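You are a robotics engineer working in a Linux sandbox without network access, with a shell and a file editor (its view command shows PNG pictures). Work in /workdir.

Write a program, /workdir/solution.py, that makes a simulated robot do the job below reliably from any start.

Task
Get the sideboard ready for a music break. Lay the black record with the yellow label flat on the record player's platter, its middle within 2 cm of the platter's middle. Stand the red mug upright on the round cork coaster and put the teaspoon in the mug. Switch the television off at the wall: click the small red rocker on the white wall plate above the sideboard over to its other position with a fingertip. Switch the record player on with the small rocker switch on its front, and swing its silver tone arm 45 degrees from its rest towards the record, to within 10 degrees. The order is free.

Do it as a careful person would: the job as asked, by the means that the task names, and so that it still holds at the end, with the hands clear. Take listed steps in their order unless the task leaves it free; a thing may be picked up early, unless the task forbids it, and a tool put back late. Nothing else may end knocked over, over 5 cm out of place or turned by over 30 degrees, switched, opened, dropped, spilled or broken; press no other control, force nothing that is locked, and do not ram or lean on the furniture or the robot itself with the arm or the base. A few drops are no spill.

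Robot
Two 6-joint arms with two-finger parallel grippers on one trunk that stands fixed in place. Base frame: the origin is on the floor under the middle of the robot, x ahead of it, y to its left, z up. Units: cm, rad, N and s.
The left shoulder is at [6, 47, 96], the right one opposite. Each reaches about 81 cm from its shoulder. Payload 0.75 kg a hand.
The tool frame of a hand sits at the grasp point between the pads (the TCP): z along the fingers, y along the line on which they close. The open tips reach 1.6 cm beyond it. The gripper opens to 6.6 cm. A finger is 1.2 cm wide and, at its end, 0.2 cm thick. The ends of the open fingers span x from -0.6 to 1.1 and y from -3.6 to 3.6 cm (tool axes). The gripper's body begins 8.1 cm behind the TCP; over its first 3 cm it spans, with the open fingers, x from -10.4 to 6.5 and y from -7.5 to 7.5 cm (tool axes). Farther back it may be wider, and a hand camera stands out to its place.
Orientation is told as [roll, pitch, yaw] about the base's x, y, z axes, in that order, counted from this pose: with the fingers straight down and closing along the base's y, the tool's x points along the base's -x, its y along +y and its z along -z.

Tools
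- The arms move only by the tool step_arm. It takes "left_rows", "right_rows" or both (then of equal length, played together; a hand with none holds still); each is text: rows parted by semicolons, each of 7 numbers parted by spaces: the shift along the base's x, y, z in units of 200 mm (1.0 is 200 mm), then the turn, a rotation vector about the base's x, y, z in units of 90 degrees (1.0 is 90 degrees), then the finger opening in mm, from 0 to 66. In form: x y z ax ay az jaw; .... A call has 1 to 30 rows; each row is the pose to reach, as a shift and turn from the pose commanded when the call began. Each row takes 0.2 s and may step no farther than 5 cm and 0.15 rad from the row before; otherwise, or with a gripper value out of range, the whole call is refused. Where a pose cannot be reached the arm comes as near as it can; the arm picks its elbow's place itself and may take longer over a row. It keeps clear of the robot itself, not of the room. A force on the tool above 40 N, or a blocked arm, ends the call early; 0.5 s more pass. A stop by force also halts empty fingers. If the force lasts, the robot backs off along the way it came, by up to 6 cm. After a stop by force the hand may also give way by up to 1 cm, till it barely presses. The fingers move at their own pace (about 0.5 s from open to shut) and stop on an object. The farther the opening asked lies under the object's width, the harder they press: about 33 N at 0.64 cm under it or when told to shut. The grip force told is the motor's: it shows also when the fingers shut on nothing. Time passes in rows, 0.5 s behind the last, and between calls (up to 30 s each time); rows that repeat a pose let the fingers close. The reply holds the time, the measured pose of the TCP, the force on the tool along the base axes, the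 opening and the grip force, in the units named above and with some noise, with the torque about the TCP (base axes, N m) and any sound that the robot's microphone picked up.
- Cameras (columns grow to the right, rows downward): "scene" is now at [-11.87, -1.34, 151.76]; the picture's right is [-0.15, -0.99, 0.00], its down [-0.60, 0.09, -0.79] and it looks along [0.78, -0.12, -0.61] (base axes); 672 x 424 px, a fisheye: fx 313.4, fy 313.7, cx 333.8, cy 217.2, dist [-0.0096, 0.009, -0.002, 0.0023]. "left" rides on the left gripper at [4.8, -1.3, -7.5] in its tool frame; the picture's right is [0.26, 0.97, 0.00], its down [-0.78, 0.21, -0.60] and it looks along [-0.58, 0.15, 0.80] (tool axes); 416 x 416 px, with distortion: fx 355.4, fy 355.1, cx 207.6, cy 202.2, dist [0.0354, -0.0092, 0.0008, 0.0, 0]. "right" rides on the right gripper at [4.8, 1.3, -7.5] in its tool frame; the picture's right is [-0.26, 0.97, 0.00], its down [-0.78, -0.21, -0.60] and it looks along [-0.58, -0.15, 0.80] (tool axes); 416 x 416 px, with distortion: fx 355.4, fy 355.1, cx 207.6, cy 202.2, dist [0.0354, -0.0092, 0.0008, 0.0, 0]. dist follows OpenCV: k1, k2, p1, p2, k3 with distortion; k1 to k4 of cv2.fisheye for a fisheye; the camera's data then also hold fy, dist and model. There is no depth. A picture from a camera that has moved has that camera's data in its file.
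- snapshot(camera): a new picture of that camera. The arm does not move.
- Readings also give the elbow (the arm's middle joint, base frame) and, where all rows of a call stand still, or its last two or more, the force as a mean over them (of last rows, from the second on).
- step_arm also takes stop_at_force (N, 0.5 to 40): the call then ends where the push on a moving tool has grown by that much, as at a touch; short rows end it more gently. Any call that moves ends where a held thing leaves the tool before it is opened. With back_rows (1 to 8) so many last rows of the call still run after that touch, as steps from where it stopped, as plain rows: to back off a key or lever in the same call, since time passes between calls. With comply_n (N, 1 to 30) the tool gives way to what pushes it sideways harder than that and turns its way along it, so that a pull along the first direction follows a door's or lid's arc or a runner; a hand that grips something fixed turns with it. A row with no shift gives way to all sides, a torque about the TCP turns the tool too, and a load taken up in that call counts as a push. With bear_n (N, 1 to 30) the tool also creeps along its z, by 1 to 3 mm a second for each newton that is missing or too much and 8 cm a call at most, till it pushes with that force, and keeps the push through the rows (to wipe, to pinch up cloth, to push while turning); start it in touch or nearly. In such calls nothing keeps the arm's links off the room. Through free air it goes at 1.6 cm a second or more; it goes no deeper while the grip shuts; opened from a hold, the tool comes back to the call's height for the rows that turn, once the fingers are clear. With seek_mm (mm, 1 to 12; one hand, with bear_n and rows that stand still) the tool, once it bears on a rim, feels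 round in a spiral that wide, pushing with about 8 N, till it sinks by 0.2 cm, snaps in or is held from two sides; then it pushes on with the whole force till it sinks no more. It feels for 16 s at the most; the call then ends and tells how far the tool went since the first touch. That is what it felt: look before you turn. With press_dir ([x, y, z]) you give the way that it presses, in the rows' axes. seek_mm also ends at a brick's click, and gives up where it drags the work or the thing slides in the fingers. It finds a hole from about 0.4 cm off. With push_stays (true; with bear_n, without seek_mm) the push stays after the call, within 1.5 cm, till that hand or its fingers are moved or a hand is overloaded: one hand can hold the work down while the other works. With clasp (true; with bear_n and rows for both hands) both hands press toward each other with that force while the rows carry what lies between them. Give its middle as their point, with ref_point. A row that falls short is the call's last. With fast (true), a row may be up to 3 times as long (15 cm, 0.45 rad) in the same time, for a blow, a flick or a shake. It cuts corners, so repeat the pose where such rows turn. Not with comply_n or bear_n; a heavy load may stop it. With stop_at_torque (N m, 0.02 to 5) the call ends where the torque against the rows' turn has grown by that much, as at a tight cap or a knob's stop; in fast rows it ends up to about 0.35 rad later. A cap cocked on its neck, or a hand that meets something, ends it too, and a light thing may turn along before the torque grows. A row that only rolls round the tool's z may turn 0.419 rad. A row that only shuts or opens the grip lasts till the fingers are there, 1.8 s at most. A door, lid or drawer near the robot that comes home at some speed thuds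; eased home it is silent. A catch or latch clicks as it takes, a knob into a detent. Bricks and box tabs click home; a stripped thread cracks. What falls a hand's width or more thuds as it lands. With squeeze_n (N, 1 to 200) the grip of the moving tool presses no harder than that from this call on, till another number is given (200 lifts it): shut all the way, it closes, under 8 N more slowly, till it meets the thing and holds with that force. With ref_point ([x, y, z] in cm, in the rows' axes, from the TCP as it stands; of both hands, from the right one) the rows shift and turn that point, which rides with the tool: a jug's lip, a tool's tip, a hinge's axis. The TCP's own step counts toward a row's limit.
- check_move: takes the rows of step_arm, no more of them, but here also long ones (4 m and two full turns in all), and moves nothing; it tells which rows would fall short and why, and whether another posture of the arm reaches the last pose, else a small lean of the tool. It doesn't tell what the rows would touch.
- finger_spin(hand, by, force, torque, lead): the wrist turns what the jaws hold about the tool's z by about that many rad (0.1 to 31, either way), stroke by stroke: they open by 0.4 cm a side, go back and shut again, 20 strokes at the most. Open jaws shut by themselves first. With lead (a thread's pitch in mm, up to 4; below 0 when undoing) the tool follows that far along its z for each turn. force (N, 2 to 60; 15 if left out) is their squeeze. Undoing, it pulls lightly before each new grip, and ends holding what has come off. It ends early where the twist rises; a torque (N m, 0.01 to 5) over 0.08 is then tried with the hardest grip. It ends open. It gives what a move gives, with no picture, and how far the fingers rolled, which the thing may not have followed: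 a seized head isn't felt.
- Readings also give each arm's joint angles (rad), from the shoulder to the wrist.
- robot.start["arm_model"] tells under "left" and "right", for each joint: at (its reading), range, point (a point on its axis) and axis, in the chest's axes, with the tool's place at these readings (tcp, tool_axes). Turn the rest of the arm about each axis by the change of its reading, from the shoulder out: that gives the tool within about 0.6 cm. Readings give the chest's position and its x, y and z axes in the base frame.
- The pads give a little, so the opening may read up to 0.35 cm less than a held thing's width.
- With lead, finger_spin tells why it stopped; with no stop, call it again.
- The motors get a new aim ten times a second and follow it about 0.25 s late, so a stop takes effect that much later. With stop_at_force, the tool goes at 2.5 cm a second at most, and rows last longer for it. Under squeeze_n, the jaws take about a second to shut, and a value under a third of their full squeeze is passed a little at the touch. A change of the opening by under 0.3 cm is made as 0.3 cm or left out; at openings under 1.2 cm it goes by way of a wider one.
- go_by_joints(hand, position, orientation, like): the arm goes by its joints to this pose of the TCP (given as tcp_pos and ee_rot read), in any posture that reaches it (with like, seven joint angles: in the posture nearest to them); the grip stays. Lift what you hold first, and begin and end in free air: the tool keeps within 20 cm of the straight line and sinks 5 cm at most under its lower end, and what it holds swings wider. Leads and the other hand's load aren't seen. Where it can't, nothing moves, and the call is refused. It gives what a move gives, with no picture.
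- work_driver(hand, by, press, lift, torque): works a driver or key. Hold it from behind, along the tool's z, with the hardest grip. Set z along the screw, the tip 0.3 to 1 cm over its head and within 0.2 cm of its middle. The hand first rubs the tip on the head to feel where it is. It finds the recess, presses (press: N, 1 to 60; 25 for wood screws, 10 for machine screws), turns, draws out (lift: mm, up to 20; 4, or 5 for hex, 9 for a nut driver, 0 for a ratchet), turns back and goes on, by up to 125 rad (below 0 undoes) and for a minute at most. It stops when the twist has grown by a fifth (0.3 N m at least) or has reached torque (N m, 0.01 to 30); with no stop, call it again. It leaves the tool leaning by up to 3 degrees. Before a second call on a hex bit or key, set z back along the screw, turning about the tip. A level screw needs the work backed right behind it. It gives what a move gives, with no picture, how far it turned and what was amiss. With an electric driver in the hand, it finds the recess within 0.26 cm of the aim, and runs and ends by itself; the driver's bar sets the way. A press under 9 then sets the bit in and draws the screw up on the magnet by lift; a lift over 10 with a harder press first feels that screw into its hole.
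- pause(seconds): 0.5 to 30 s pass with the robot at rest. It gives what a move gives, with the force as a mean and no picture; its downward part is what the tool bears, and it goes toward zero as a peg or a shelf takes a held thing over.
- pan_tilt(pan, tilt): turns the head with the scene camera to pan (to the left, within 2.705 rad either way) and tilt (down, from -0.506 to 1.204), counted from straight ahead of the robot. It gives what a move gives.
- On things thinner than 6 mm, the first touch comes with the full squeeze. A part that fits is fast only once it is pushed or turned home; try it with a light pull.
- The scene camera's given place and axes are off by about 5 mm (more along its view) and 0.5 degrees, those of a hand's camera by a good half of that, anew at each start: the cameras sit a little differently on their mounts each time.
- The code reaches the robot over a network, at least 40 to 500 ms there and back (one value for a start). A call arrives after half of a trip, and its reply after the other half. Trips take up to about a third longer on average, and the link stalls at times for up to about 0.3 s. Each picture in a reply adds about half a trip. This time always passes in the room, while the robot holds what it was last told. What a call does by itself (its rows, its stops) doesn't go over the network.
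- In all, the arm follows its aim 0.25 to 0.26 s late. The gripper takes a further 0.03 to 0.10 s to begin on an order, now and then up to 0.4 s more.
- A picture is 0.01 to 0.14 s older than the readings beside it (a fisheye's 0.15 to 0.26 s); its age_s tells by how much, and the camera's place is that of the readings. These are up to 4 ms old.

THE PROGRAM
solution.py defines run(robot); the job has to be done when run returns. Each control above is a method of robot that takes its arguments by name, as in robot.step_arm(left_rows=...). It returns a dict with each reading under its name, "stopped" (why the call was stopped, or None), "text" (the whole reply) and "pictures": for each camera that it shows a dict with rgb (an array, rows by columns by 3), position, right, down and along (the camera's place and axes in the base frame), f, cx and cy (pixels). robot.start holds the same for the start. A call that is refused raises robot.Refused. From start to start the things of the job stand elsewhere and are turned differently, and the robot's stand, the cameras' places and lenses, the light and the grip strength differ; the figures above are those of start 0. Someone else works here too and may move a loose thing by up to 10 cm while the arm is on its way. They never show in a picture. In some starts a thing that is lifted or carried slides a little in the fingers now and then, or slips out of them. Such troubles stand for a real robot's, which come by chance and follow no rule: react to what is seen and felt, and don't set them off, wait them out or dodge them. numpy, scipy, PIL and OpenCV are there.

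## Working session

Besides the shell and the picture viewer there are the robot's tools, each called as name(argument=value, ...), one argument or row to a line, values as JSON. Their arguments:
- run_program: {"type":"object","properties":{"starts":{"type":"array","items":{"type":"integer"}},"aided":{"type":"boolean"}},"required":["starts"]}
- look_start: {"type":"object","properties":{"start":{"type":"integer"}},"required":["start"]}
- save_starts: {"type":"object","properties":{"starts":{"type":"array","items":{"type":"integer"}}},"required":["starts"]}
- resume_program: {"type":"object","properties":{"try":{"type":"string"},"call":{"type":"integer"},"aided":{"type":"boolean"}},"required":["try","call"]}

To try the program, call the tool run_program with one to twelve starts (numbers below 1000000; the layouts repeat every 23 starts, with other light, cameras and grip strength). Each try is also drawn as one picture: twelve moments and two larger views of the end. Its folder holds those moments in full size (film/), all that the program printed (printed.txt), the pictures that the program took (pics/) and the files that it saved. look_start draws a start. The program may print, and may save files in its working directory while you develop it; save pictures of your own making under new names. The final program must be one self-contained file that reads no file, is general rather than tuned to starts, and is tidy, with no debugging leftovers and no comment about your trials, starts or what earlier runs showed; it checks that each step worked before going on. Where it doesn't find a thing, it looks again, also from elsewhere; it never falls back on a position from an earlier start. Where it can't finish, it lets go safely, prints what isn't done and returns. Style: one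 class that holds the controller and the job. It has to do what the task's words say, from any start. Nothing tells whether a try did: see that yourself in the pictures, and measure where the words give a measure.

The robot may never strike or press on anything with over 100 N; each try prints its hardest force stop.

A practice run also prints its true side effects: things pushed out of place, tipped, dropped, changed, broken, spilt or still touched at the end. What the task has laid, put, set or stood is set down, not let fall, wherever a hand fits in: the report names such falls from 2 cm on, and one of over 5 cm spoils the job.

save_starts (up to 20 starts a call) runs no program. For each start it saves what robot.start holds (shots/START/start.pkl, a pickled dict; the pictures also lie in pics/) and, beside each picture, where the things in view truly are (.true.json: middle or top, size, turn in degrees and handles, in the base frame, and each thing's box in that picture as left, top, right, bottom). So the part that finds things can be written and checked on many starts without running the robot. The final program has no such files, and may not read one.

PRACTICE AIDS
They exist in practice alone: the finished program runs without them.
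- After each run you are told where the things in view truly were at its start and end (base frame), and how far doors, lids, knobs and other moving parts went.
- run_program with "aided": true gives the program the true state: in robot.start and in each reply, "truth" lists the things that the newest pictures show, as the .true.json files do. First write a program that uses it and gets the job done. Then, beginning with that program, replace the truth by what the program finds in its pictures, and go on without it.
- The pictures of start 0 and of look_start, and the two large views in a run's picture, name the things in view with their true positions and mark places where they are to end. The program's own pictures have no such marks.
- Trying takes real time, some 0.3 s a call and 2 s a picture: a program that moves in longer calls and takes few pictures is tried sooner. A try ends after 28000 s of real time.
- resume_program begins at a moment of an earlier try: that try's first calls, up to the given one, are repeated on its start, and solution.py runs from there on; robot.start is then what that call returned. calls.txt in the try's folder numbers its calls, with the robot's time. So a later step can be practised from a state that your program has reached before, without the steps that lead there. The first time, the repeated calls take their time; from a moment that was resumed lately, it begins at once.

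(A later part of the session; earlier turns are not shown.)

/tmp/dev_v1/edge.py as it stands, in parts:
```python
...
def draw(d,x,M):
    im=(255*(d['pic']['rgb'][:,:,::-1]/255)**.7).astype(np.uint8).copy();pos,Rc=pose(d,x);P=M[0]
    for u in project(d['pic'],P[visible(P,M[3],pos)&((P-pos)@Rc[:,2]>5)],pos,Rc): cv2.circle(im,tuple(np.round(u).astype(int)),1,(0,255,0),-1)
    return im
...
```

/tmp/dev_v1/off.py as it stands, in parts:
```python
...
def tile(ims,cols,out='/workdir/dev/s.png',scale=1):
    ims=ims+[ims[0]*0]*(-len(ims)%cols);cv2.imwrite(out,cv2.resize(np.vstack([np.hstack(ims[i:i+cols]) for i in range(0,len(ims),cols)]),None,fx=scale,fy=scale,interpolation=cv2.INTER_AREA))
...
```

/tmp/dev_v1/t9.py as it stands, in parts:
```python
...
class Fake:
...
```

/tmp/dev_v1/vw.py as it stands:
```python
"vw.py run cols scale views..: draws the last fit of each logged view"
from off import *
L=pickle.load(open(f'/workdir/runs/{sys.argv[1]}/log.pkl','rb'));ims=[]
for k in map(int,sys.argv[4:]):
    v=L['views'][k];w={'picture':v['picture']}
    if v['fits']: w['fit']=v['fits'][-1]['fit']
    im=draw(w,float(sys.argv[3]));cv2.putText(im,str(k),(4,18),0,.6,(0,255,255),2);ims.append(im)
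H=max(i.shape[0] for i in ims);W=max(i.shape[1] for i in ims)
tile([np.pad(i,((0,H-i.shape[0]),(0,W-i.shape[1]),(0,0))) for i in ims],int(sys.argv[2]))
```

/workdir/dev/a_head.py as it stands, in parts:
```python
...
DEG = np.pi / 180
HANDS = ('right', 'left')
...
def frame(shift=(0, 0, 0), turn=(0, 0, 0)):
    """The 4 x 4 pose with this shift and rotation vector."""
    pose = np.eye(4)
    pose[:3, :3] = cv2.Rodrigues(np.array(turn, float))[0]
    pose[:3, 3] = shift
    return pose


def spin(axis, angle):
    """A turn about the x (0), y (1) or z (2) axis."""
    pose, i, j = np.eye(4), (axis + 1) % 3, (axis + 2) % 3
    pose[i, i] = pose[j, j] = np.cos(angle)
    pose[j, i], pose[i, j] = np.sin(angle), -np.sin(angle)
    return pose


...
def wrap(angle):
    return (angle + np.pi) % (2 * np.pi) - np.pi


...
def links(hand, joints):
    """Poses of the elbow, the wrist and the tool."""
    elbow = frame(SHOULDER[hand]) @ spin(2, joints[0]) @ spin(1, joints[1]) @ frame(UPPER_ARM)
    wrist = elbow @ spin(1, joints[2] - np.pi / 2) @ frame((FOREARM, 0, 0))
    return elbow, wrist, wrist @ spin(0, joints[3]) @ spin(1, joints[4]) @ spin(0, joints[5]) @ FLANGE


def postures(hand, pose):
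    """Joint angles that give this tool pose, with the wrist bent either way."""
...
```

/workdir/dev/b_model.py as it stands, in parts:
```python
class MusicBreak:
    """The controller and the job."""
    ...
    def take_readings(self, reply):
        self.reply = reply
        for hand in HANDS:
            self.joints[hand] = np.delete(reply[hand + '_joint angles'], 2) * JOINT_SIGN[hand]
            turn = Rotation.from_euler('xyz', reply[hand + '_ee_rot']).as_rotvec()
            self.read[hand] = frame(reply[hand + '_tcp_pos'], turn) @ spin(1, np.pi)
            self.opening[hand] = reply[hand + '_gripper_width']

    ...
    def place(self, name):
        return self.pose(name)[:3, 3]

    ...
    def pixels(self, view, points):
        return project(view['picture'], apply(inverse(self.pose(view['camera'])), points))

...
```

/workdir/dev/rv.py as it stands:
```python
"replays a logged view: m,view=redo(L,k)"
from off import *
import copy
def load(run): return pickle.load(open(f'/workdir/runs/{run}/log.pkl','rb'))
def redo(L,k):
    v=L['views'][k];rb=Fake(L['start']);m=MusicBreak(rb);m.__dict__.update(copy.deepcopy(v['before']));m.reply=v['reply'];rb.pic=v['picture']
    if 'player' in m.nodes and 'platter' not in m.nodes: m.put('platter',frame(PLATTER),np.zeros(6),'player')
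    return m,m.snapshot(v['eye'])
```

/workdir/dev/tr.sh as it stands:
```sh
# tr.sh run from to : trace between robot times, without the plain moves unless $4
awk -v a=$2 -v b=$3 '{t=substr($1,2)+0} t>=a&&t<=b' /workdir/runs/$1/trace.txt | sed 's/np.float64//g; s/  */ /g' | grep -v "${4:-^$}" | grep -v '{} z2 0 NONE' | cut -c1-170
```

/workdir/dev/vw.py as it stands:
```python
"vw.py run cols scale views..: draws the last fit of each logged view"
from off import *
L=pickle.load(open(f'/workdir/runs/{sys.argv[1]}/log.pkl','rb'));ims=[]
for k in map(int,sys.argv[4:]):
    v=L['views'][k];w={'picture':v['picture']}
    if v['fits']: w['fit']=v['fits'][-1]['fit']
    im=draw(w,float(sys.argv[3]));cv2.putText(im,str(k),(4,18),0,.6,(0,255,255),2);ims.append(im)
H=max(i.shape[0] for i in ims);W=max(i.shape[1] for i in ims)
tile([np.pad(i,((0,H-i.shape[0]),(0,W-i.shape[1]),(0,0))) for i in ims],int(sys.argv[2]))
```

View /workdir/runs/009_start2/film.png

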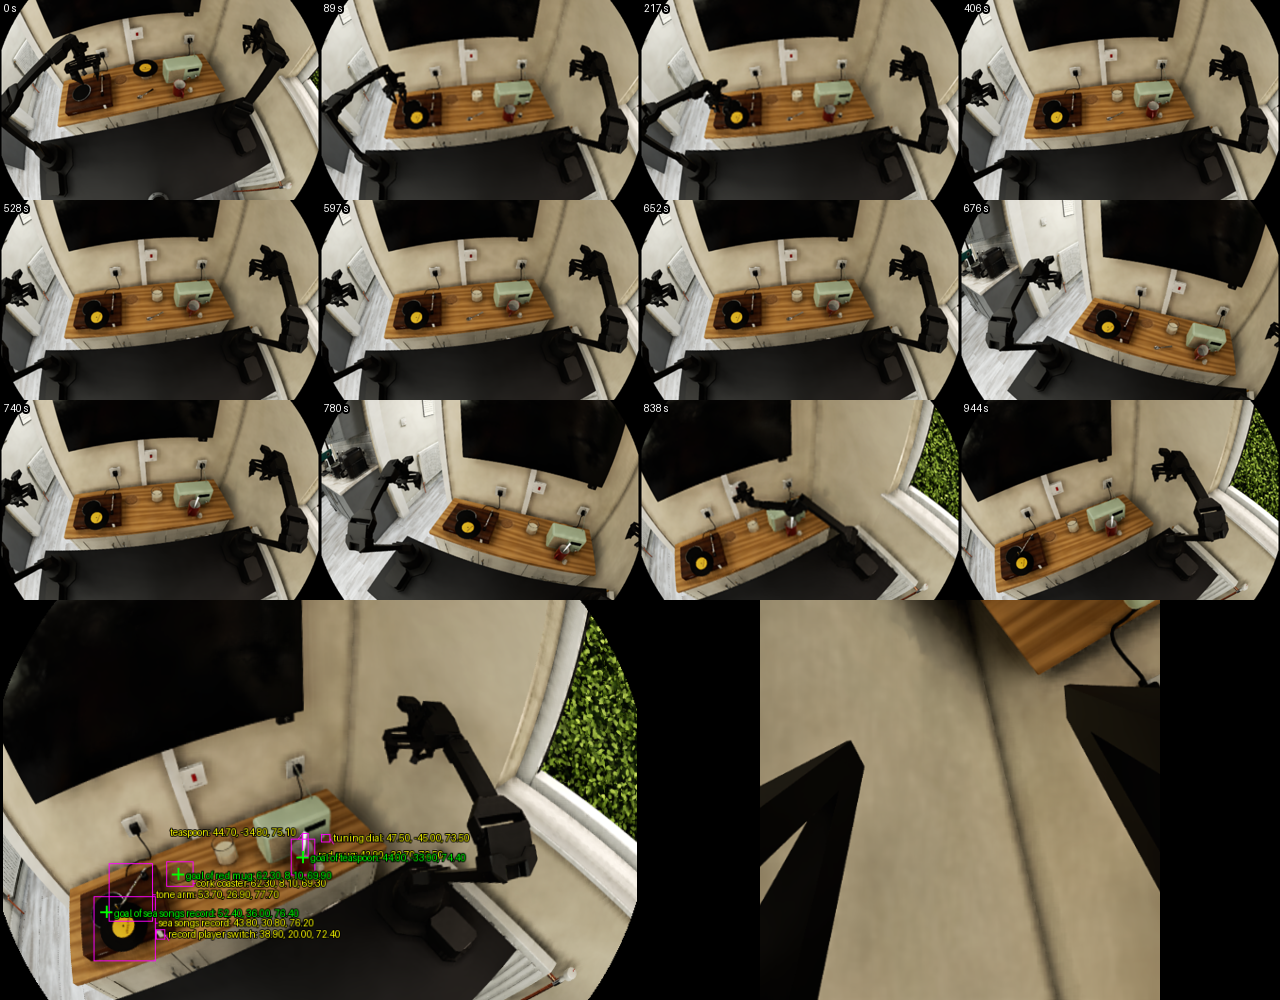

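```bash
cd /workdir/dev; python vw.py 009_start2 4 0.9 39 41 42 43 46 48 50 52; cat > /tmp/t.py <<'E'
import sys;sys.path.insert(0,'/workdir/dev')
from rv import *
L=load('009_start2')
for k in (4,8,39,41,42,46,48,50,52):
    P=L['views'][k]['fits'][-1]['poses'];print(k,'player',P['player'][:3,3],'mug',P['mug'][:3,3],'stand',P['stand'][:3,3],'R',P['right'][:3,3],P['right'][:3,2],P['right'][:3,0])
e=L['end']
for n in ('right joints','right base','right camera','left joints','left base','left camera','scene camera'):
    x=e['errors'][e['slots'][n]];print(n,x*(57.3 if 'joints' in n else np.array([1,1,1,57.3,57.3,57.3])))
E
python /tmp/t.py
```

```text
4 player [53.87 32.36 69.  ] mug [ 42.5 -29.5  69. ] stand [0.   0.   0.18] R [ 46.06 -17.52  93.91] [ 0.87  0.08 -0.48] [ 0.46 -0.46  0.76]
8 player [53.19 32.12 69.  ] mug [ 42.5 -29.5  69. ] stand [0.   0.   0.16] R [ 29.87 -57.47 111.71] [ 0.42 -0.17 -0.89] [-0.81  0.37 -0.45]
39 player [53.92 31.75 69.  ] mug [ 42.3  -29.34  69.  ] stand [0.   0.   0.47] R [ 31.89 -28.36  94.76] [ 0.27 -0.37 -0.89] [-0.39 -0.89  0.25]
41 player [53.92 31.75 69.  ] mug [ 42.33 -29.39  69.  ] stand [0.   0.   0.39] R [ 40.95 -33.91  82.3 ] [ 0.69  0.24 -0.69] [-0.65 -0.23 -0.73]
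42 player [53.92 31.75 69.  ] mug [ 41.08 -30.02  71.49] stand [0.   0.   0.39] R [ 43.05 -32.88  80.52] [ 0.66  0.24 -0.71] [-0.66 -0.25 -0.71]
46 player [53.92 31.76 69.  ] mug [ 43.17 -29.56  69.  ] stand [0.   0.   0.39] R [ 44.02 -28.44  97.36] [ 0.   -0.43 -0.9 ] [ 0.26 -0.87  0.42]
48 player [53.92 31.76 69.  ] mug [ 43.17 -29.56  69.  ] stand [0.   0.   0.39] R [ 39.83 -32.03  83.11] [ 0.53 -0.19 -0.83] [ 0.77 -0.29  0.56]
50 player [53.93 31.76 69.  ] mug [ 44.42 -32.82  69.  ] stand [0.   0.   0.39] R [ 37.67 -30.97  96.66] [ 0.24  0.44 -0.87] [-0.36  0.87  0.34]
52 player [53.92 31.73 69.  ] mug [ 44.57 -32.49  69.  ] stand [0.  0.  0.4] R [ 40.67 -35.32  82.47] [ 0.7  -0.17 -0.7 ] [ 0.67 -0.19  0.72]
right joints [ 0.32  0.42 -0.91  0.31 -0.43  1.62]
right base [ 0.87 -0.77 -0.09 -0.17 -0.39  0.16]
right camera [-0.28  0.32 -0.06 -0.44  1.46  0.66]
left joints [ 0.13 -0.17 -0.43 -1.66  1.1  -1.17]
left base [ 1.    0.6  -0.11  0.48  0.14  0.06]
left camera [-0.09  0.2   0.48 -0.22 -1.12  0.08]
scene camera [ 0.11 -0.27 -0.81 -0.44  0.11  0.01]
```

View /workdir/dev/s.png

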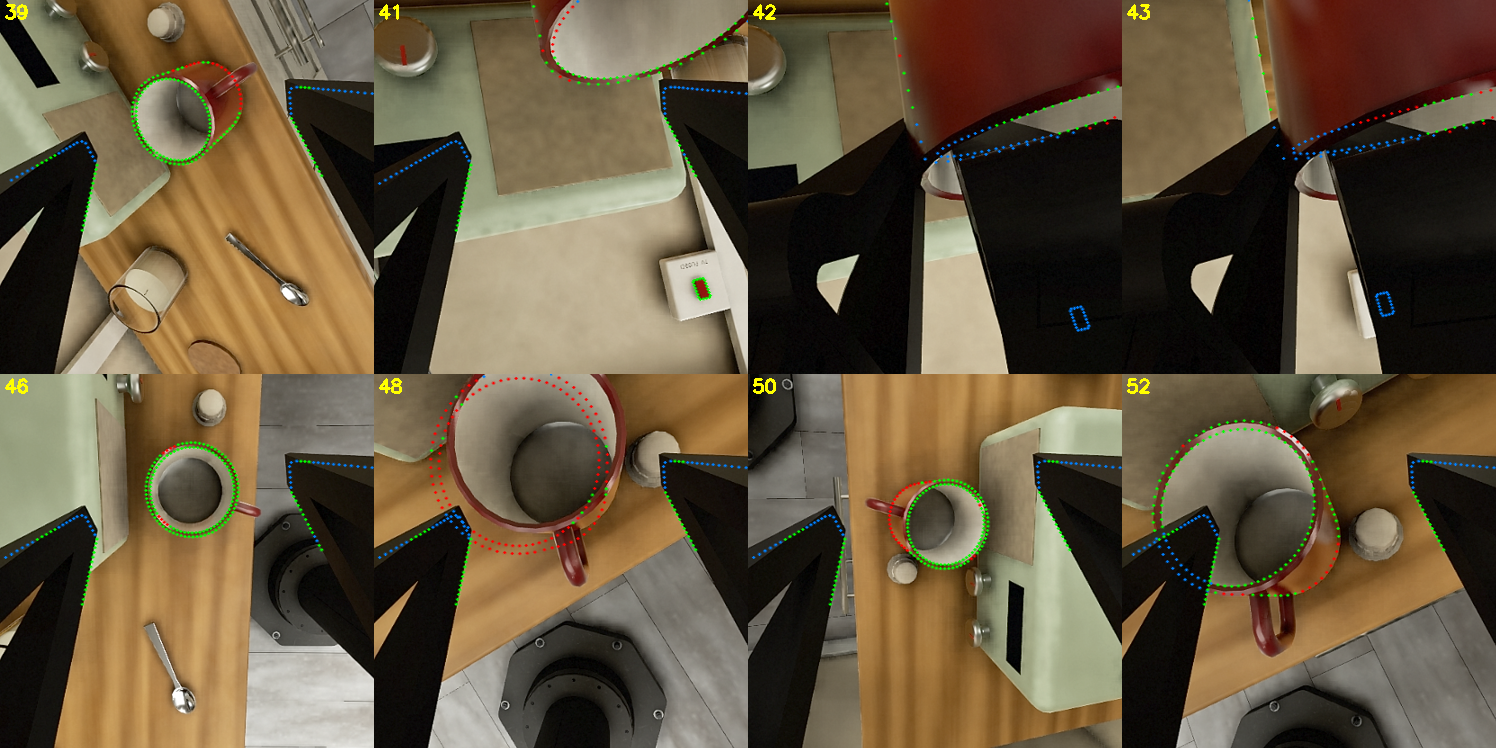

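```bash
cd /workdir/runs; for r in 009_start0 009_start6 009_start1 009_start2; do echo == $r; grep -A14 '>> press_rocker' $r/trace.txt | sed 's/np.float64//g; s/  */ /g' | grep -v 'go_b\|rocker_side\|{} z2' | cut -c1-130 | head -42; done
```

```text
== 009_start0
[175] >> press_rocker wall rocker 0.2
[179] view 30 right {'wall rocker': 1.0} z2 2 ok
[184] 75 step r [ 68.99 -29.8 96.54] jaw 0.0 F [7.9, 5.3, -8.8] 
[185] 76 step r [ 72.73 -29.61 98.63] jaw 0.0 F [-18.0, -6.3, 3.5] 
[185] glide err [-0.03 -0.08 0.8 ] rot 0.8
[186] 77 step r [ 72.86 -29.56 97.86] jaw 0.0 F [-17.2, -6.1, 4.4] 
[186] glide err [ 0.1 -0.03 0.03] rot 0.1
[188] 78 step r [ 74.39 -29.5 97.8 ] jaw 0.0 F [-20.5, -6.2, 3.2] 
[188] glide err [-0.16 0.02 -0.04] rot 0.3
[190] 79 step r [ 68.76 -29.34 96.82] jaw 0.0 F [18.5, 6.6, -8.6] 
[190] glide err [-0.11 0.19 -0.68] rot 0.7
[192] 80 step r [ 68.71 -29.34 96.85] jaw 6.59 F [0.1, 0.7, -0.3] 
--
[194] >> press_rocker wall rocker 0.4
[198] view 32 right {'wall rocker': 1.0} z2 2 ok
[202] 83 step r [ 69.03 -29.47 97.71] jaw 0.0 F [-6.4, -3.1, 4.4] 
[204] 84 step r [ 72.79 -29.63 97.59] jaw 0.0 F [-18.8, -6.0, 4.4] 
[204] glide err [ 0.08 -0.01 -0.25] rot 0.3
[205] 85 step r [ 72.71 -29.7 97.09] jaw 0.0 F [16.7, 6.3, -7.8] 
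[205] glide err [-0. -0.09 -0.75] rot 0.9
[206] 86 step r [ 72.7 -29.57 97.28] jaw 0.0 F [-1.3, -0.3, -7.1] 
[206] glide err [-0.01 0.04 -0.56] rot 0.8
[207] 87 step r [ 72.74 -29.43 98.16] jaw 0.0 F [-1.5, -1.4, -9.1] 
[207] glide err [0.03 0.18 0.32] rot 0.5
[209] 88 step r [ 74.63 -29.63 98.91] jaw 0.0 F [-13.5, -3.9, 4.4] 
[209] glide err [-0.07 -0.01 1.09] rot 1.1
[212] 89 step r [ 68.63 -29.45 97.87] jaw 0.0 F [18.1, 6.3, -8.7] 
--
[280] >> press_rocker player rocker 0.2
[280] !! RuntimeError('cannot reach the player rocker')
[284] view 45 right {'record': 0.63} z2 1 ok
[284] match {'player rocker': (0.7241379310344828)}
[284] match {'player rocker': (0.21428571428571427)}
[284] match {'player rocker': (0.7241379310344828)}
[284] match {'player rocker': (0.7241379310344828)}
[284] view 45 right {'player rocker': 0.72} z2 9 ok
[284] >> press_rocker player rocker 0.4
[284] !! RuntimeError('cannot reach the player rocker')
[289] view 46 right {'record': 0.29} z2 5 NONE
[289] match {'player rocker': (0.84375)}
[289] match {'player rocker': (0.39285714285714285)}
[289] match {'player rocker': (0.84375)}
== 009_start6
[212] >> press_rocker wall rocker 0.2
[216] view 45 right {'wall rocker': 1.0} z2 4 ok
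[220] 94 step r [ 73.88 -28.7 97.49] jaw 0.0 F [-10.9, -4.3, 2.4] 
[222] 95 step r [ 77.29 -28.7 97.7 ] jaw 0.0 F [-22.7, -6.1, 5.1] 
[222] glide err [-0.16 -0.04 -0.26] rot 0.2
[222] 96 step r [ 77.55 -28.66 97.95] jaw 0.0 F [-22.0, -7.0, 4.4] 
[222] glide err [ 0.1 -0. -0. ] rot 0.3
[224] 97 step r [ 79.24 -28.6 97.96] jaw 0.0 F [-29.3, -7.2, 4.2] 
[224] glide err [-0. 0.06 0.01] rot 0.2
[226] 98 step r [ 73.67 -28.73 96.53] jaw 0.0 F [21.7, 6.9, -8.5] 
[226] glide err [ 0.11 -0.07 -1.12] rot 0.8
[228] 99 step r [ 73.58 -28.71 96.55] jaw 6.6 F [21.0, 6.2, -8.3] 
--
[229] >> press_rocker wall rocker 0.4
[233] view 47 right {'wall rocker': 1.0} z2 1 ok
[237] 102 step r [ 73.53 -28.58 96.38] jaw 0.0 F [15.2, 6.1, -6.9] 
[239] 103 step r [ 77.33 -28.65 99.15] jaw 0.0 F [-21.8, -5.3, 4.3] 
[239] glide err [-0.16 -0.02 1.07] rot 1.0
[240] 104 step r [ 77.62 -28.8 98.21] jaw 0.0 F [-23.1, -7.3, 4.1] 
[240] glide err [ 0.13 -0.18 0.13] rot 0.6
[241] 105 step r [ 77.41 -28.57 97.57] jaw 0.0 F [17.8, 6.5, -5.3] 
[241] glide err [-0.08 0.05 -0.51] rot 0.6
[242] 106 step r [ 77.53 -28.64 98.08] jaw 0.0 F [-5.8, -3.4, -3.4] 
[242] glide err [ 0.05 -0.02 -0.01] rot 0.3
[244] 107 step r [ 79.26 -28.55 98.44] jaw 0.0 F [-7.5, 1.0, 0.0] stopped in row 7 (right hand): the force on the tool passed its 
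[244] !! RuntimeError('the right arm was stopped (stopped in row 7 (right hand): the force on the tool passed its limit at 40 N (t
[245] 108 step r [ 79.19 -28.95 98.57] jaw 0.63 F [2.7, 2.7, 1.9] stopped in row 1 (right hand): the force on the tool passed its 
--
[283] >> press_rocker player rocker 0.2
[291] view 53 right {'player rocker': 1.0} z2 4 ok
[296] 130 step r [38.9 0.17 75.08] jaw 0.0 F [-1.1, -4.8, 4.8] 
[297] 131 step r [41.2 0.33 72.66] jaw 0.0 F [-7.0, -12.1, 8.9] 
[297] glide err [-0.01 -0.07 0. ] rot 0.2
[299] 132 step r [42.94 0.44 72.58] jaw 0.0 F [-9.1, -13.2, 9.6] 
[299] glide err [-0.08 0.03 -0.07] rot 0.2
[301] 133 step r [38.23 -0.54 74.26] jaw 0.0 F [7.4, 13.8, -12.6] 
[301] glide err [-0.21 -0.29 -0.89] rot 1.0
[302] 134 step r [38.14 -0.72 74.22] jaw 6.6 F [5.4, 10.8, -10.1] 
--
[311] >> press_rocker player rocker 0.4
[319] view 55 left {'player rocker': 1.0} z2 7 ok
[323] 141 step l [39.24 1.4 74.98] jaw 0.0 F [0.1, -1.2, 2.4] 
== 009_start1
[506] >> press_rocker wall rocker 0.2
[509] view 93 right {'wall rocker': 1.0} z2 4 ok
[512] 204 step r [ 73.77 -34.19 96.4 ] jaw 0.0 F [9.7, 3.5, -7.9] 
[514] 205 step r [ 77.2 -33.89 98.55] jaw 0.0 F [-22.1, -5.0, 4.2] 
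[514] glide err [-0.25 -0.08 0.67] rot 1.0
[515] 206 step r [ 77.48 -33.84 97.93] jaw 0.0 F [-23.1, -5.6, 5.0] 
[515] glide err [ 0.03 -0.04 0.05] rot 0.4
[516] 207 step r [ 79.31 -33.75 97.92] jaw 0.0 F [-28.3, -6.4, 4.6] 
[516] glide err [0.07 0.05 0.04] rot 0.4
[518] 208 step r [ 73.67 -33.71 96.86] jaw 0.0 F [20.7, 5.4, -8.0] 
[518] glide err [ 0.11 0.09 -0.7 ] rot 0.7
[520] 209 step r [ 73.59 -33.64 97.01] jaw 6.59 F [18.2, 4.3, -9.7] 
--
[535] >> press_rocker wall rocker 0.4
[538] view 97 right {'wall rocker': 1.0} z2 1 ok
[541] 217 step r [ 73.48 -33.99 96.53] jaw 0.0 F [16.6, 5.6, -9.0] 
[543] 218 step r [ 77.28 -33.87 98.67] jaw 0.0 F [-21.2, -5.3, 3.4] 
[543] glide err [-0.16 -0.07 0.69] rot 0.6
[544] 219 step r [ 77.51 -33.9 98. ] jaw 0.0 F [-22.1, -6.8, 3.9] 
[544] glide err [ 0.07 -0.11 0.02] rot 0.4
[547] 220 step r [ 79.29 -33.78 97.99] jaw 0.22 F [-17.0, -1.8, 0.0] stopped in row 7 (right hand): the force on the tool passed i
[547] !! RuntimeError('the right arm was stopped (stopped in row 7 (right hand): the force on the tool passed its limit at 44 N (t
[548] 221 step r [ 79.31 -34.35 97.99] jaw 1.37 F [-6.4, 0.2, -0.9] stopped in row 1 (right hand): the force on the tool passed it
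[550] 222 step r [ 73.35 -35.08 101.78] jaw 2.63 F [19.2, 4.4, -7.0] 
[550] glide err [ 0.02 -0.85 0.3 ] rot 0.9
[551] 223 step r [ 73.34 -35.08 101.76] jaw 6.59 F [18.4, 3.8, -6.4] 
--
[589] >> press_rocker player rocker 0.2
[598] match {'player rocker': (0.8163265306122449)}
[598] view 103 left {'player rocker': 0.82, 'record': 0.16} z2 5 ok
[601] 243 step l [38.95 -4.61 75.12] jaw 0.0 F [-2.8, 5.0, 5.3] 
[602] 244 step l [41.3 -4.5 72.7] jaw 0.0 F [-8.0, 15.3, 7.7] 
[602] glide err [-0.11 0.13 -0.01] rot 0.2
[603] 245 step l [41.41 -4.64 72.66] jaw 0.0 F [-6.6, 16.2, 7.5] 
[603] glide err [-0. -0. -0.04] rot 0.1
[605] 246 step l [42.72 -5.02 72.55] jaw 0.0 F [-10.9, 17.8, 8.7] 
[605] glide err [-0.49 -0.39 -0.13] rot 0.4
[607] 247 step l [38.51 -3.84 74.19] jaw 0.0 F [7.7, -17.2, -11.5] heard: thud
[607] glide err [-0.15 0.16 -1.03] rot 1.4
== 009_start2
[824] >> press_rocker wall rocker 0.2
[828] view 152 right {'wall rocker': 0.98} z2 11 ok
[832] 290 step r [ 68.68 -11.04 98.24] jaw 0.0 F [-9.2, -5.7, 4.5] 
[833] 291 step r [72.53 -9.57 98.08] jaw 0.0 F [-23.0, -13.5, 4.3] 
[833] glide err [-0. -0.07 -0.24] rot 0.3
[834] 292 step r [72.64 -9.51 98.58] jaw 0.0 F [-15.6, -9.6, 0.2] 
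[834] glide err [ 0.11 -0.01 0.27] rot 0.3
[835] 293 step r [72.51 -9.57 97.94] jaw 0.0 F [19.0, 11.8, -3.8] 
[835] glide err [-0.02 -0.07 -0.38] rot 0.3
[836] 294 step r [72.5 -9.46 98.18] jaw 0.0 F [-7.8, -3.9, -4.3] 
[836] glide err [-0.03 0.04 -0.14] rot 0.4
[838] 295 step r [74.14 -9.36 98.36] jaw 0.0 F [-25.3, -12.8, 5.5] 
[838] glide err [-0.19 0.13 0.06] rot 0.6
[840] 296 step r [ 68.62 -10.25 97.35] jaw 0.0 F [20.4, 14.3, -6.8] 
--
[844] >> press_rocker wall rocker 0.4
[848] view 154 right {'wall rocker': 1.0} z2 7 ok
[852] 300 step r [ 68.54 -10.72 98.01] jaw 0.0 F [-8.1, -6.6, 4.6] 
[854] 301 step r [72.61 -9.63 98.2 ] jaw 0.0 F [-23.0, -13.8, 4.7] 
[854] glide err [ 0.03 -0.09 -0.12] rot 0.1
[856] 302 step r [74.01 -9.04 98.2 ] jaw 0.51 F [9.0, 7.9, -0.7] stopped in row 7 (right hand): the force on the tool passed its l
[856] !! RuntimeError('the right arm was stopped (stopped in row 7 (right hand): the force on the tool passed its limit at 48 N (t
[858] 303 step r [73.74 -8.6 98.11] jaw 2.57 F [1.9, 3.8, -0.4] 
[860] 304 step r [ 68. -10.58 101.93] jaw 2.59 F [18.2, 11.8, -7.6] 
[860] glide err [ 0.01 -0.35 0.28] rot 0.6
[862] 305 step r [ 68. -10.56 101.85] jaw 6.59 F [-0.6, -0.5, -1.4] 
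[864] view 155 right {'player': 0.2} z2 0 NONE
--
[898] >> press_rocker player rocker 0.2
[898] !! RuntimeError('cannot reach the player rocker')
[902] view 160 left {'platter': 0.35, 'record': 0.19} z2 3 NONE
[902] match {'player rocker': (1.0)}
[902] match {'player rocker': (0.4375)}
[902] match {'player rocker': (1.0)}
[902] match {'player rocker': (1.0)}
[902] view 160 left {'player rocker': 1.0} z2 3 ok
[902] >> press_rocker player rocker 0.4
[902] !! RuntimeError('cannot reach the player rocker')
[906] view 161 left {'player': 1.0, 'platter': 0.51, 'record': 0.29} z2 2 ok
[906] match {'player rocker': (1.0)}
[906] match {'player rocker': (0.27586206896551724)}
[906] match {'player rocker': (1.0)}
```

```bash
cd /workdir/runs; for r in 009_start0:170:225 009_start6:208:255 009_start6:300:335 009_start1:500:560 009_start2:820:866; do IFS=: read a b c <<< $r; echo == $a; sh ../dev/tr.sh $a $b $c 'go_b\|step\|glide' | awk '/match/{n++; if(n%4==1||n%4==2)print; next} {n=0; print}' | cut -c1-90| grep -v '>> rocker_s\|<<\|view' | tr '\n' ' ' | sed 's/match {.[a-z]* rocker.: (\(....\)[0-9]*)}/\1/g'; echo; done; grep -n -i 'heard' */trace.txt | cut -c1-150; cd ../dev; cat > /tmp/r.py <<'E'
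import sys;sys.path.insert(0,'/workdir/dev')
from rv import *
ims=[]
for run,ks in (('009_start0',(29,31,33,34)),('009_start6',(44,46,48,54))):
  L=load(run)
  for k in ks:
    v=L['views'][k];m,w=redo(L,k);name='player rocker' if k==54 else 'wall rocker'
    c=m.pixels(w,m.place(name))
    im=np.pad(draw(w,4),((250,250),(250,250),(0,0)));x,y=(c*4).astype(int)+250
    ims.append(im[y-150:y+150,x-150:x+150])
tile(ims,4)
E
python /tmp/r.py
```

```text
== 009_start0
[175] 0.48 [175] match {'wall rocker': (1.0)} [175] >> press_rocker wall rocker 0.2 [194] 0.75 [194] match {'wall rocker': (1.0)} [194] >> press_rocker wall rocker 0.4 [216] 0.75 [216] 0.68 [216] !! RuntimeError('cannot make out how the wall rocker stands') [219] 0.72 [219] 0.72 [219] !! RuntimeError('cannot make out how the wall rocker stands') [222] 0.73 [222] 0.65 [222] !! RuntimeError('cannot make out how the wall rocker stands') 
== 009_start6
[212] 0.71 [212] match {'wall rocker': (1.0)} [212] >> press_rocker wall rocker 0.2 [229] 0.61 [229] 0.91 [229] >> press_rocker wall rocker 0.4 [244] !! RuntimeError('the right arm was stopped (stopped in row 7 (right hand): the force [251] match {'wall rocker': (1.0)} [251] 0.47 [251] >> tone_arm_angle 
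== 009_start6
[311] match {'player rocker': (1.0)} [311] 0.35 [311] >> press_rocker player rocker 0.4 [335] 0.43 [335] 0.60 [335] !! RuntimeError('cannot make out how the player rocker stands') 
== 009_start1
[500] find 91 mug True score 0.50 [ 62.97 -19.94 69.6 ] 0 [500] turn 91 red 330.0 0.23 [500] turn 91 metal 81.0 0.36 [506] 0.52 [506] match {'wall rocker': (1.0)} [506] >> press_rocker wall rocker 0.2 [522] 0.82 [522] 0.82 [522] !! RuntimeError('cannot make out how the wall rocker stands') [532] 0.61 [532] 0.75 [532] !! RuntimeError('cannot make out how the wall rocker stands') [535] 0.61 [535] 0.88 [535] >> press_rocker wall rocker 0.4 [547] !! RuntimeError('the right arm was stopped (stopped in row 7 (right hand): the force [553] match {'wall rocker': (1.0)} [553] 0.70 [553] >> tone_arm_angle [558] turn 99 white 0.5 0.34 [558] >> swing_tone_arm -0.008726646259971648 
== 009_start2
[824] 0.54 [824] match {'wall rocker': (1.0)} [824] >> press_rocker wall rocker 0.2 [844] 0.66 [844] 0.87 [844] >> press_rocker wall rocker 0.4 [856] !! RuntimeError('the right arm was stopped (stopped in row 7 (right hand): the force [864] 0.96 [864] 0.64 [864] >> tone_arm_angle 
009_start1/trace.txt:746:[607]   247 step l [38.51 -3.84 74.19] jaw 0.0 F [7.7, -17.2, -11.5]  heard: thud
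```

View /workdir/dev/s.png

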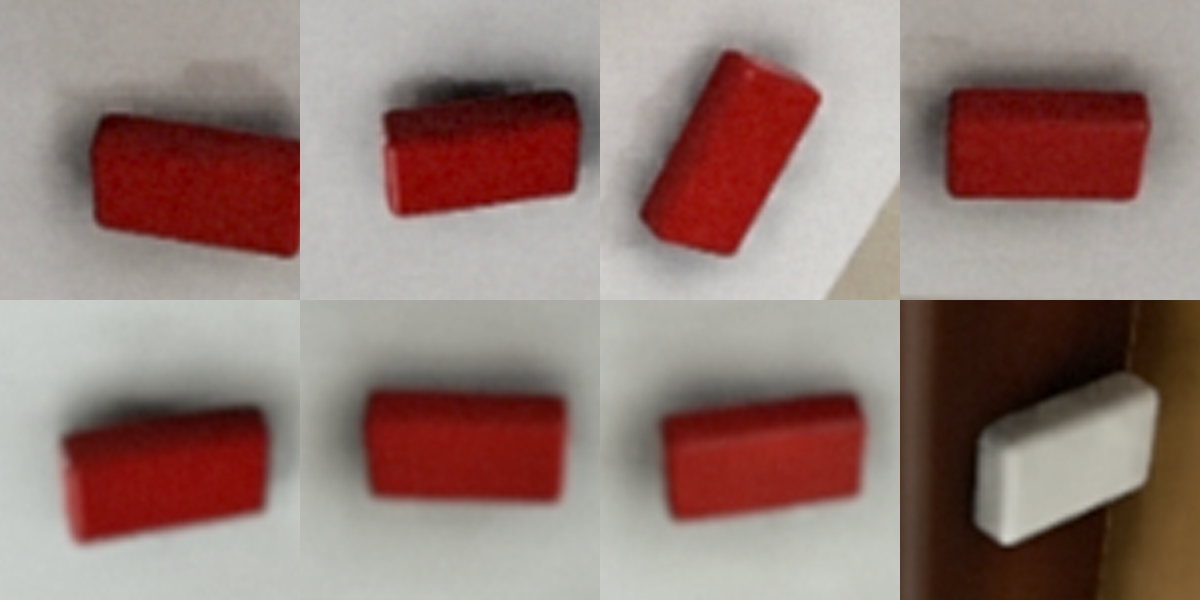

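```bash
cd /workdir/dev; cat > fr.py <<'E'
from rv import *
def track(run):
    L=load(run);cmd={};q={};out=[]
    m=MusicBreak(Fake(L['start']))
    for call,k,r in L['log']:
        q0=dict(m.joints);m.take_readings(r)
        if call=='go_by_joints':
            h=k['hand'];P=frame(k['position'],Rotation.from_euler('xyz',k['orientation']).as_rotvec())@spin(1,np.pi);path=[P]
        elif call=='step_arm':
            h='left' if 'left_rows' in k else 'right'
            if h not in cmd: continue
            rows=np.array([[float(x) for x in t.split()] for t in k[h+'_rows'].split(';')]);P0=cmd[h][0];path=[]
            for w in rows:
                P=frame(turn=w[3:6]*np.pi/2)@P0;P[:3,3]=P0[:3,3]+w[:3]*20;path.append(P)
        else: continue
        if r['stopped']: cmd.pop(h,None);continue
        js=[min(postures(h,p),key=lambda j:abs(wrap(j-m.joints[h])).sum()) for p in path]
        prev=cmd[h][1] if h in cmd else q0[h];cmd[h]=(P,js[-1])
        js=np.array([prev]+js);out.append(dict(h=h,call=call,e=wrap(m.joints[h]-js[-1])/DEG,dq=(m.joints[h]-q0[h])/DEG,dc=(js[-1]-js[0])/DEG,last=(js[-1]-js[max(len(js)-3,0)])/DEG,q=m.joints[h],t=r['t'],w=r[h+'_gripper_width'],run=run))
    return out
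if __name__=='__main__':
    for run in sys.argv[1:]:
        O=track(run)
        for h in HANDS:
          for call in ('go_by_joints','step_arm'):
            s=''
            for j in range(6):
                v=[[o['e'][j] for o in O if o['h']==h and o['call']==call and o['dq'][j]*sg>.5 and o['last'][j]*sg>0 and (o['w']>1.5 or o['w']<.02)] for sg in (1,-1)]
                s+=' |'+' '.join('%5.2f~%.2f'%(np.mean(x),np.std(x)) if x else '    -     ' for x in v)
            print(run[4:],h[0],call[:2],s)
E
python fr.py 008_start3 009_start0 009_start6 009_start1 009_start2; python - <<'E'
from fr import *
for o in track('009_start0'):
    if 175<o['t']<213: print(round(o['t']),o['call'][:2],'e',o['e'],'dc',o['dc'],'dq',o['dq'])
E
```

```text
start3 r go  |-0.22~0.08  0.23~0.10 | 0.15~0.20  2.07~0.66 |-0.13~0.13  0.76~0.10 |-0.13~0.31  0.23~0.22 |-0.27~0.20  0.46~0.19 |-0.28~0.25  0.14~0.34
start3 r st  |-0.21~0.04  0.16~0.06 | 0.15~0.14  2.84~0.12 |-0.20~0.12  0.82~0.12 | 0.01~0.35  0.19~0.16 |-0.15~0.19  0.36~0.21 |-0.33~0.16  0.26~0.21
start3 l go  |-0.20~0.16  0.16~0.07 | 0.26~0.13  2.02~0.61 |-0.20~0.12  0.79~0.19 |-0.20~0.19  0.10~0.21 |-0.18~0.16  0.38~0.20 |-0.19~0.27  0.31~0.12
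start3 l st  |-0.12~0.16     -      | 0.29~0.05  2.89~0.04 | 0.26~0.26  0.80~0.17 |-0.25~0.01 -0.07~0.05 |-0.26~0.03  0.19~0.05 |-0.20~0.24  0.28~0.26
start0 r go  |-0.20~0.07  0.18~0.09 | 0.23~0.15  2.14~0.63 |-0.24~0.13  0.82~0.21 |-0.14~0.41  0.30~0.28 |-0.15~0.23  0.34~0.20 |-0.23~0.25  0.13~0.40
start0 r st  |-0.15~0.09  0.12~0.05 | 0.18~0.30  2.99~0.15 |-0.14~0.22  0.67~0.19 | 0.31~0.21  0.15~0.17 |-0.06~0.19  0.26~0.22 |-0.11~0.12 -0.04~0.23
start0 l go  |-0.09~0.10  0.14~0.04 | 0.32~0.06  1.77~0.72 |-0.20~0.18  0.90~0.09 |-0.27~0.10  0.18~0.24 |-0.22~0.11  0.50~0.17 |-0.12~0.23  0.36~0.15
start0 l st  |-0.30~0.00     -      | 0.25~0.10  2.71~0.04 | 0.18~0.07  1.13~0.14 |-0.33~0.00  0.13~0.21 |-0.57~0.15  0.03~0.14 |-0.33~0.00  0.14~0.00
start6 r go  |-0.17~0.08  0.21~0.14 | 0.26~0.13  1.94~0.74 |-0.10~0.18  0.76~0.13 |-0.25~0.27  0.19~0.25 |-0.26~0.24  0.43~0.18 |-0.25~0.36  0.33~0.27
start6 r st  |-0.24~0.13  0.11~0.07 | 0.21~0.13  3.01~0.06 |-0.00~0.13  0.83~0.32 | 0.00~0.37  0.32~0.34 |-0.25~0.23  0.27~0.15 |-0.25~0.40  0.15~0.31
start6 l go  |-0.20~0.12  0.20~0.08 | 0.33~0.11  2.15~0.65 |-0.04~0.17  0.74~0.17 |-0.44~0.66  0.28~0.22 |-0.29~0.18  0.42~0.24 |-0.19~0.35  0.42~0.58
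start6 l st  |-0.28~0.23  0.11~0.06 | 0.32~0.15  2.75~0.05 | 0.12~0.22  0.87~0.28 |-0.27~0.14 -0.15~0.41 |-0.50~0.27  0.38~0.08 | 0.18~0.28  0.22~0.48
start1 r go  |-0.18~0.07  0.21~0.12 | 0.18~0.15  1.92~0.71 |-0.23~0.13  0.90~0.18 |-0.14~0.34  0.11~0.60 |-0.12~0.18  0.43~0.27 |-0.24~0.34  0.25~0.56
start1 r st  |-0.16~0.09  0.15~0.13 | 0.27~0.13  2.77~0.23 |-0.04~0.15  0.91~0.32 |-0.18~0.23  0.18~0.37 |-0.08~0.24  0.22~0.24 |-0.18~0.45  0.09~0.18
start1 l go  |-0.17~0.15  0.17~0.07 | 0.15~0.14  1.26~0.38 | 0.00~0.11  0.80~0.22 |-0.28~0.24  0.27~0.31 |-0.20~0.17  0.31~0.20 |-0.15~0.27  0.28~0.25
start1 l st  |-0.25~0.22  0.13~0.00 | 0.38~0.23  3.01~0.22 |-0.11~0.42  1.17~0.30 |-0.36~0.50  0.53~0.50 |-0.16~0.27  0.50~0.09 |-0.65~0.29  0.49~0.43
start2 r go  |-0.17~0.09  0.24~0.16 | 0.12~0.17  1.34~0.56 |-0.18~0.14  0.93~0.16 |-0.27~0.22  0.27~0.20 |-0.20~0.20  0.33~0.20 |-0.23~0.20  0.22~0.25
start2 r st  |-0.25~0.11  0.11~0.14 |-0.09~0.56  1.92~0.50 |-0.19~0.15  0.62~0.31 |-0.11~0.26  0.11~0.35 |-0.06~0.37  0.15~0.30 | 0.04~0.52  0.20~0.31
start2 l go  |-0.16~0.19  0.15~0.12 | 0.14~0.19  1.65~0.62 |-0.17~0.14  0.89~0.21 |-0.33~0.27  0.42~0.98 |-0.20~0.21  0.31~0.20 |-0.27~1.01  0.24~0.20
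start2 l st  |-0.04~0.00  0.26~0.04 | 0.23~0.13  2.39~0.22 |-0.41~0.12  0.67~0.24 | 0.13~0.11  0.40~0.14 | 0.03~0.33  0.44~0.23 |-0.30~0.14 -0.01~0.03
179 go e [ 0.18  2.88 -0.2   0.42 -0.2   0.4 ] dc [-12.45 -11.33  24.76 -42.83   8.49 -40.36] dq [-12.32 -10.08  24.69 -42.28   7.68 -39.99]
184 st e [ 0.06  2.66 -0.02  0.19 -0.08 -0.17] dc [0. 0. 0. 0. 0. 0.] dq [-0.11 -0.23  0.17 -0.23  0.11 -0.57]
185 st e [ 0.13  0.31  0.88  0.05 -0.19  0.07] dc [ -1.44   5.95 -11.96   0.88   5.78  -2.37] dq [ -1.38   3.61 -11.06   0.74   5.67  -2.12]
186 st e [ 0.05  0.58  0.43  0.37  0.09 -0.43] dc [ 0.07  0.65  0.05 -0.26  0.06  0.33] dq [ 0.    0.92 -0.4   0.06  0.34 -0.17]
188 st e [ 0.18  0.34  0.88  0.57  0.19 -0.44] dc [-0.7   2.65 -5.43  0.6   2.59 -1.13] dq [-0.57  2.41 -4.98  0.8   2.69 -1.15]
190 st e [-0.23  2.85 -0.23 -0.01  0.52 -0.1 ] dc [ 2.76 -9.73 17.89 -1.48 -9.26  4.07] dq [ 2.35 -7.22 16.79 -2.06 -8.94  4.41]
192 st e [-0.23  2.74 -0.06 -0.01  0.52 -0.22] dc [0. 0. 0. 0. 0. 0.] dq [ 0.   -0.11  0.17  0.    0.   -0.11]
194 go e [ 0.31  2.54 -0.18  0.18  0.34  0.22] dc [-17.79  -6.51   9.63 -48.72   5.39 -70.39] dq [-17.25  -6.7    9.51 -48.53   5.21 -69.96]
198 go e [-0.2   0.24  0.82 -0.03  0.5  -0.49] dc [ 17.7    8.09 -11.08  50.    -3.95  69.58] dq [ 17.19   5.79 -10.08  49.79  -3.78  68.87]
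202 st e [-0.03  0.47  0.53 -0.03  0.27 -0.09] dc [0. 0. 0. 0. 0. 0.] dq [ 0.17  0.23 -0.29  0.   -0.23  0.4 ]
204 st e [ 0.06  0.62  0.55 -0.1  -0.26  0.23] dc [ -1.98   5.12 -10.67   0.29   6.03  -2.5 ] dq [ -1.89   5.27 -10.66   0.23   5.5   -2.18]
205 st e [-0.02  2.74 -0.28  0.33 -0.05  0.1 ] dc [ 0.08 -2.12  1.17  0.09  0.31 -0.38] dq [ 0.    0.    0.34  0.52  0.52 -0.52]
206 st e [-0.25  3.1   0.81  0.01  0.42  0.08] dc [ 0.23 -0.37 -1.09 -0.47 -0.76  0.13] dq [ 0.    0.    0.   -0.8  -0.29  0.11]
207 st e [-0.23  3.06  0.72 -0.42  0.39  0.1 ] dc [ 0.21 -0.41 -0.31  0.72  0.03 -0.02] dq [ 0.23 -0.46 -0.4   0.29  0.    0.  ]
209 st e [ 0.17  0.46  0.31  0.49  0.24 -0.31] dc [-1.21  4.78 -5.72  0.75  3.47 -1.3 ] dq [-0.8   2.18 -6.13  1.66  3.32 -1.72]
212 st e [ 0.01  2.92 -0.28  0.5   0.17 -0.28] dc [  2.85 -10.25  18.41  -1.67  -9.26   4.26] dq [ 2.69 -7.79 17.82 -1.66 -9.34  4.3 ]
```

```bash
cd /workdir/dev; python - <<'E'
from fr import *
for run in '008_start3 009_start0 009_start6 009_start1 009_start2'.split():
  O=[o for o in track(run) if (o['w']>1.5 or o['w']<.02)]
  for j,sg in ((1,-1),(1,1),(2,-1),(2,1)):
    X,Y=[],[]
    for o in O:
        if o['dq'][j]*sg>.5 and o['last'][j]*sg>0:
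            q=o['q'].copy();q[0]=0;e,w,t=(p[0,3]-6 for p in links('right',q))
            X.append([1,(w+t)/2 if j==1 else (w+t)/2-e,e*(j==1)]);Y.append(o['e'][j])
    X,Y=np.array(X),np.array(Y);c=np.linalg.lstsq(X,Y,rcond=None)[0];c2=np.linalg.lstsq(X[:,:2],Y,rcond=None)[0]
    print(run,j,sg,len(Y),np.round(c*[1,100,100],2),'sd %.2f'%np.std(Y-X@c),np.round(c2*[1,100],2),'sd %.2f'%np.std(Y-X[:,:2]@c2))
E
```

```text
008_start3 1 -1 24 [0.65 3.56 1.36] sd 0.09 [0.16 5.09] sd 0.10
008_start3 1 1 31 [-0.44  1.16  0.38] sd 0.11 [-0.44  1.33] sd 0.11
008_start3 2 -1 25 [0.63 0.55 0.  ] sd 0.14 [0.63 0.55] sd 0.14
008_start3 2 1 27 [-0.12 -0.04  0.  ] sd 0.18 [-0.12 -0.04] sd 0.18
009_start0 1 -1 37 [ 1.69 -0.19  4.52] sd 0.35 [0.31 4.32] sd 0.40
009_start0 1 1 46 [-0.7   1.64  0.5 ] sd 0.12 [-0.64  1.75] sd 0.12
009_start0 2 -1 39 [0.5  1.12 0.  ] sd 0.21 [0.5  1.12] sd 0.21
009_start0 2 1 43 [-0.23  0.12  0.  ] sd 0.18 [-0.23  0.12] sd 0.18
009_start6 1 -1 43 [0.82 2.76 2.09] sd 0.12 [0.12 4.95] sd 0.14
009_start6 1 1 57 [-0.18  0.61  0.57] sd 0.12 [-0.16  0.83] sd 0.12
009_start6 2 -1 52 [0.28 1.7  0.  ] sd 0.21 [0.28 1.7 ] sd 0.21
009_start6 2 1 51 [-0.38  1.08  0.  ] sd 0.18 [-0.38  1.08] sd 0.18
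009_start1 1 -1 86 [0.87 2.63 2.33] sd 0.10 [0.04 5.18] sd 0.13
009_start1 1 1 91 [-0.29  0.8   0.52] sd 0.13 [-0.36  1.15] sd 0.13
009_start1 2 -1 82 [0.52 1.2  0.  ] sd 0.24 [0.52 1.2 ] sd 0.24
009_start1 2 1 82 [-0.61  1.52  0.  ] sd 0.16 [-0.61  1.52] sd 0.16
009_start2 1 -1 107 [0.75 2.93 2.24] sd 0.15 [-0.06  5.51] sd 0.18
009_start2 1 1 124 [-0.58  1.85 -0.7 ] sd 0.21 [-0.49  1.4 ] sd 0.21
009_start2 2 -1 118 [0.36 1.73 0.  ] sd 0.21 [0.36 1.73] sd 0.21
009_start2 2 1 112 [-0.34  0.55  0.  ] sd 0.14 [-0.34  0.55] sd 0.14
```

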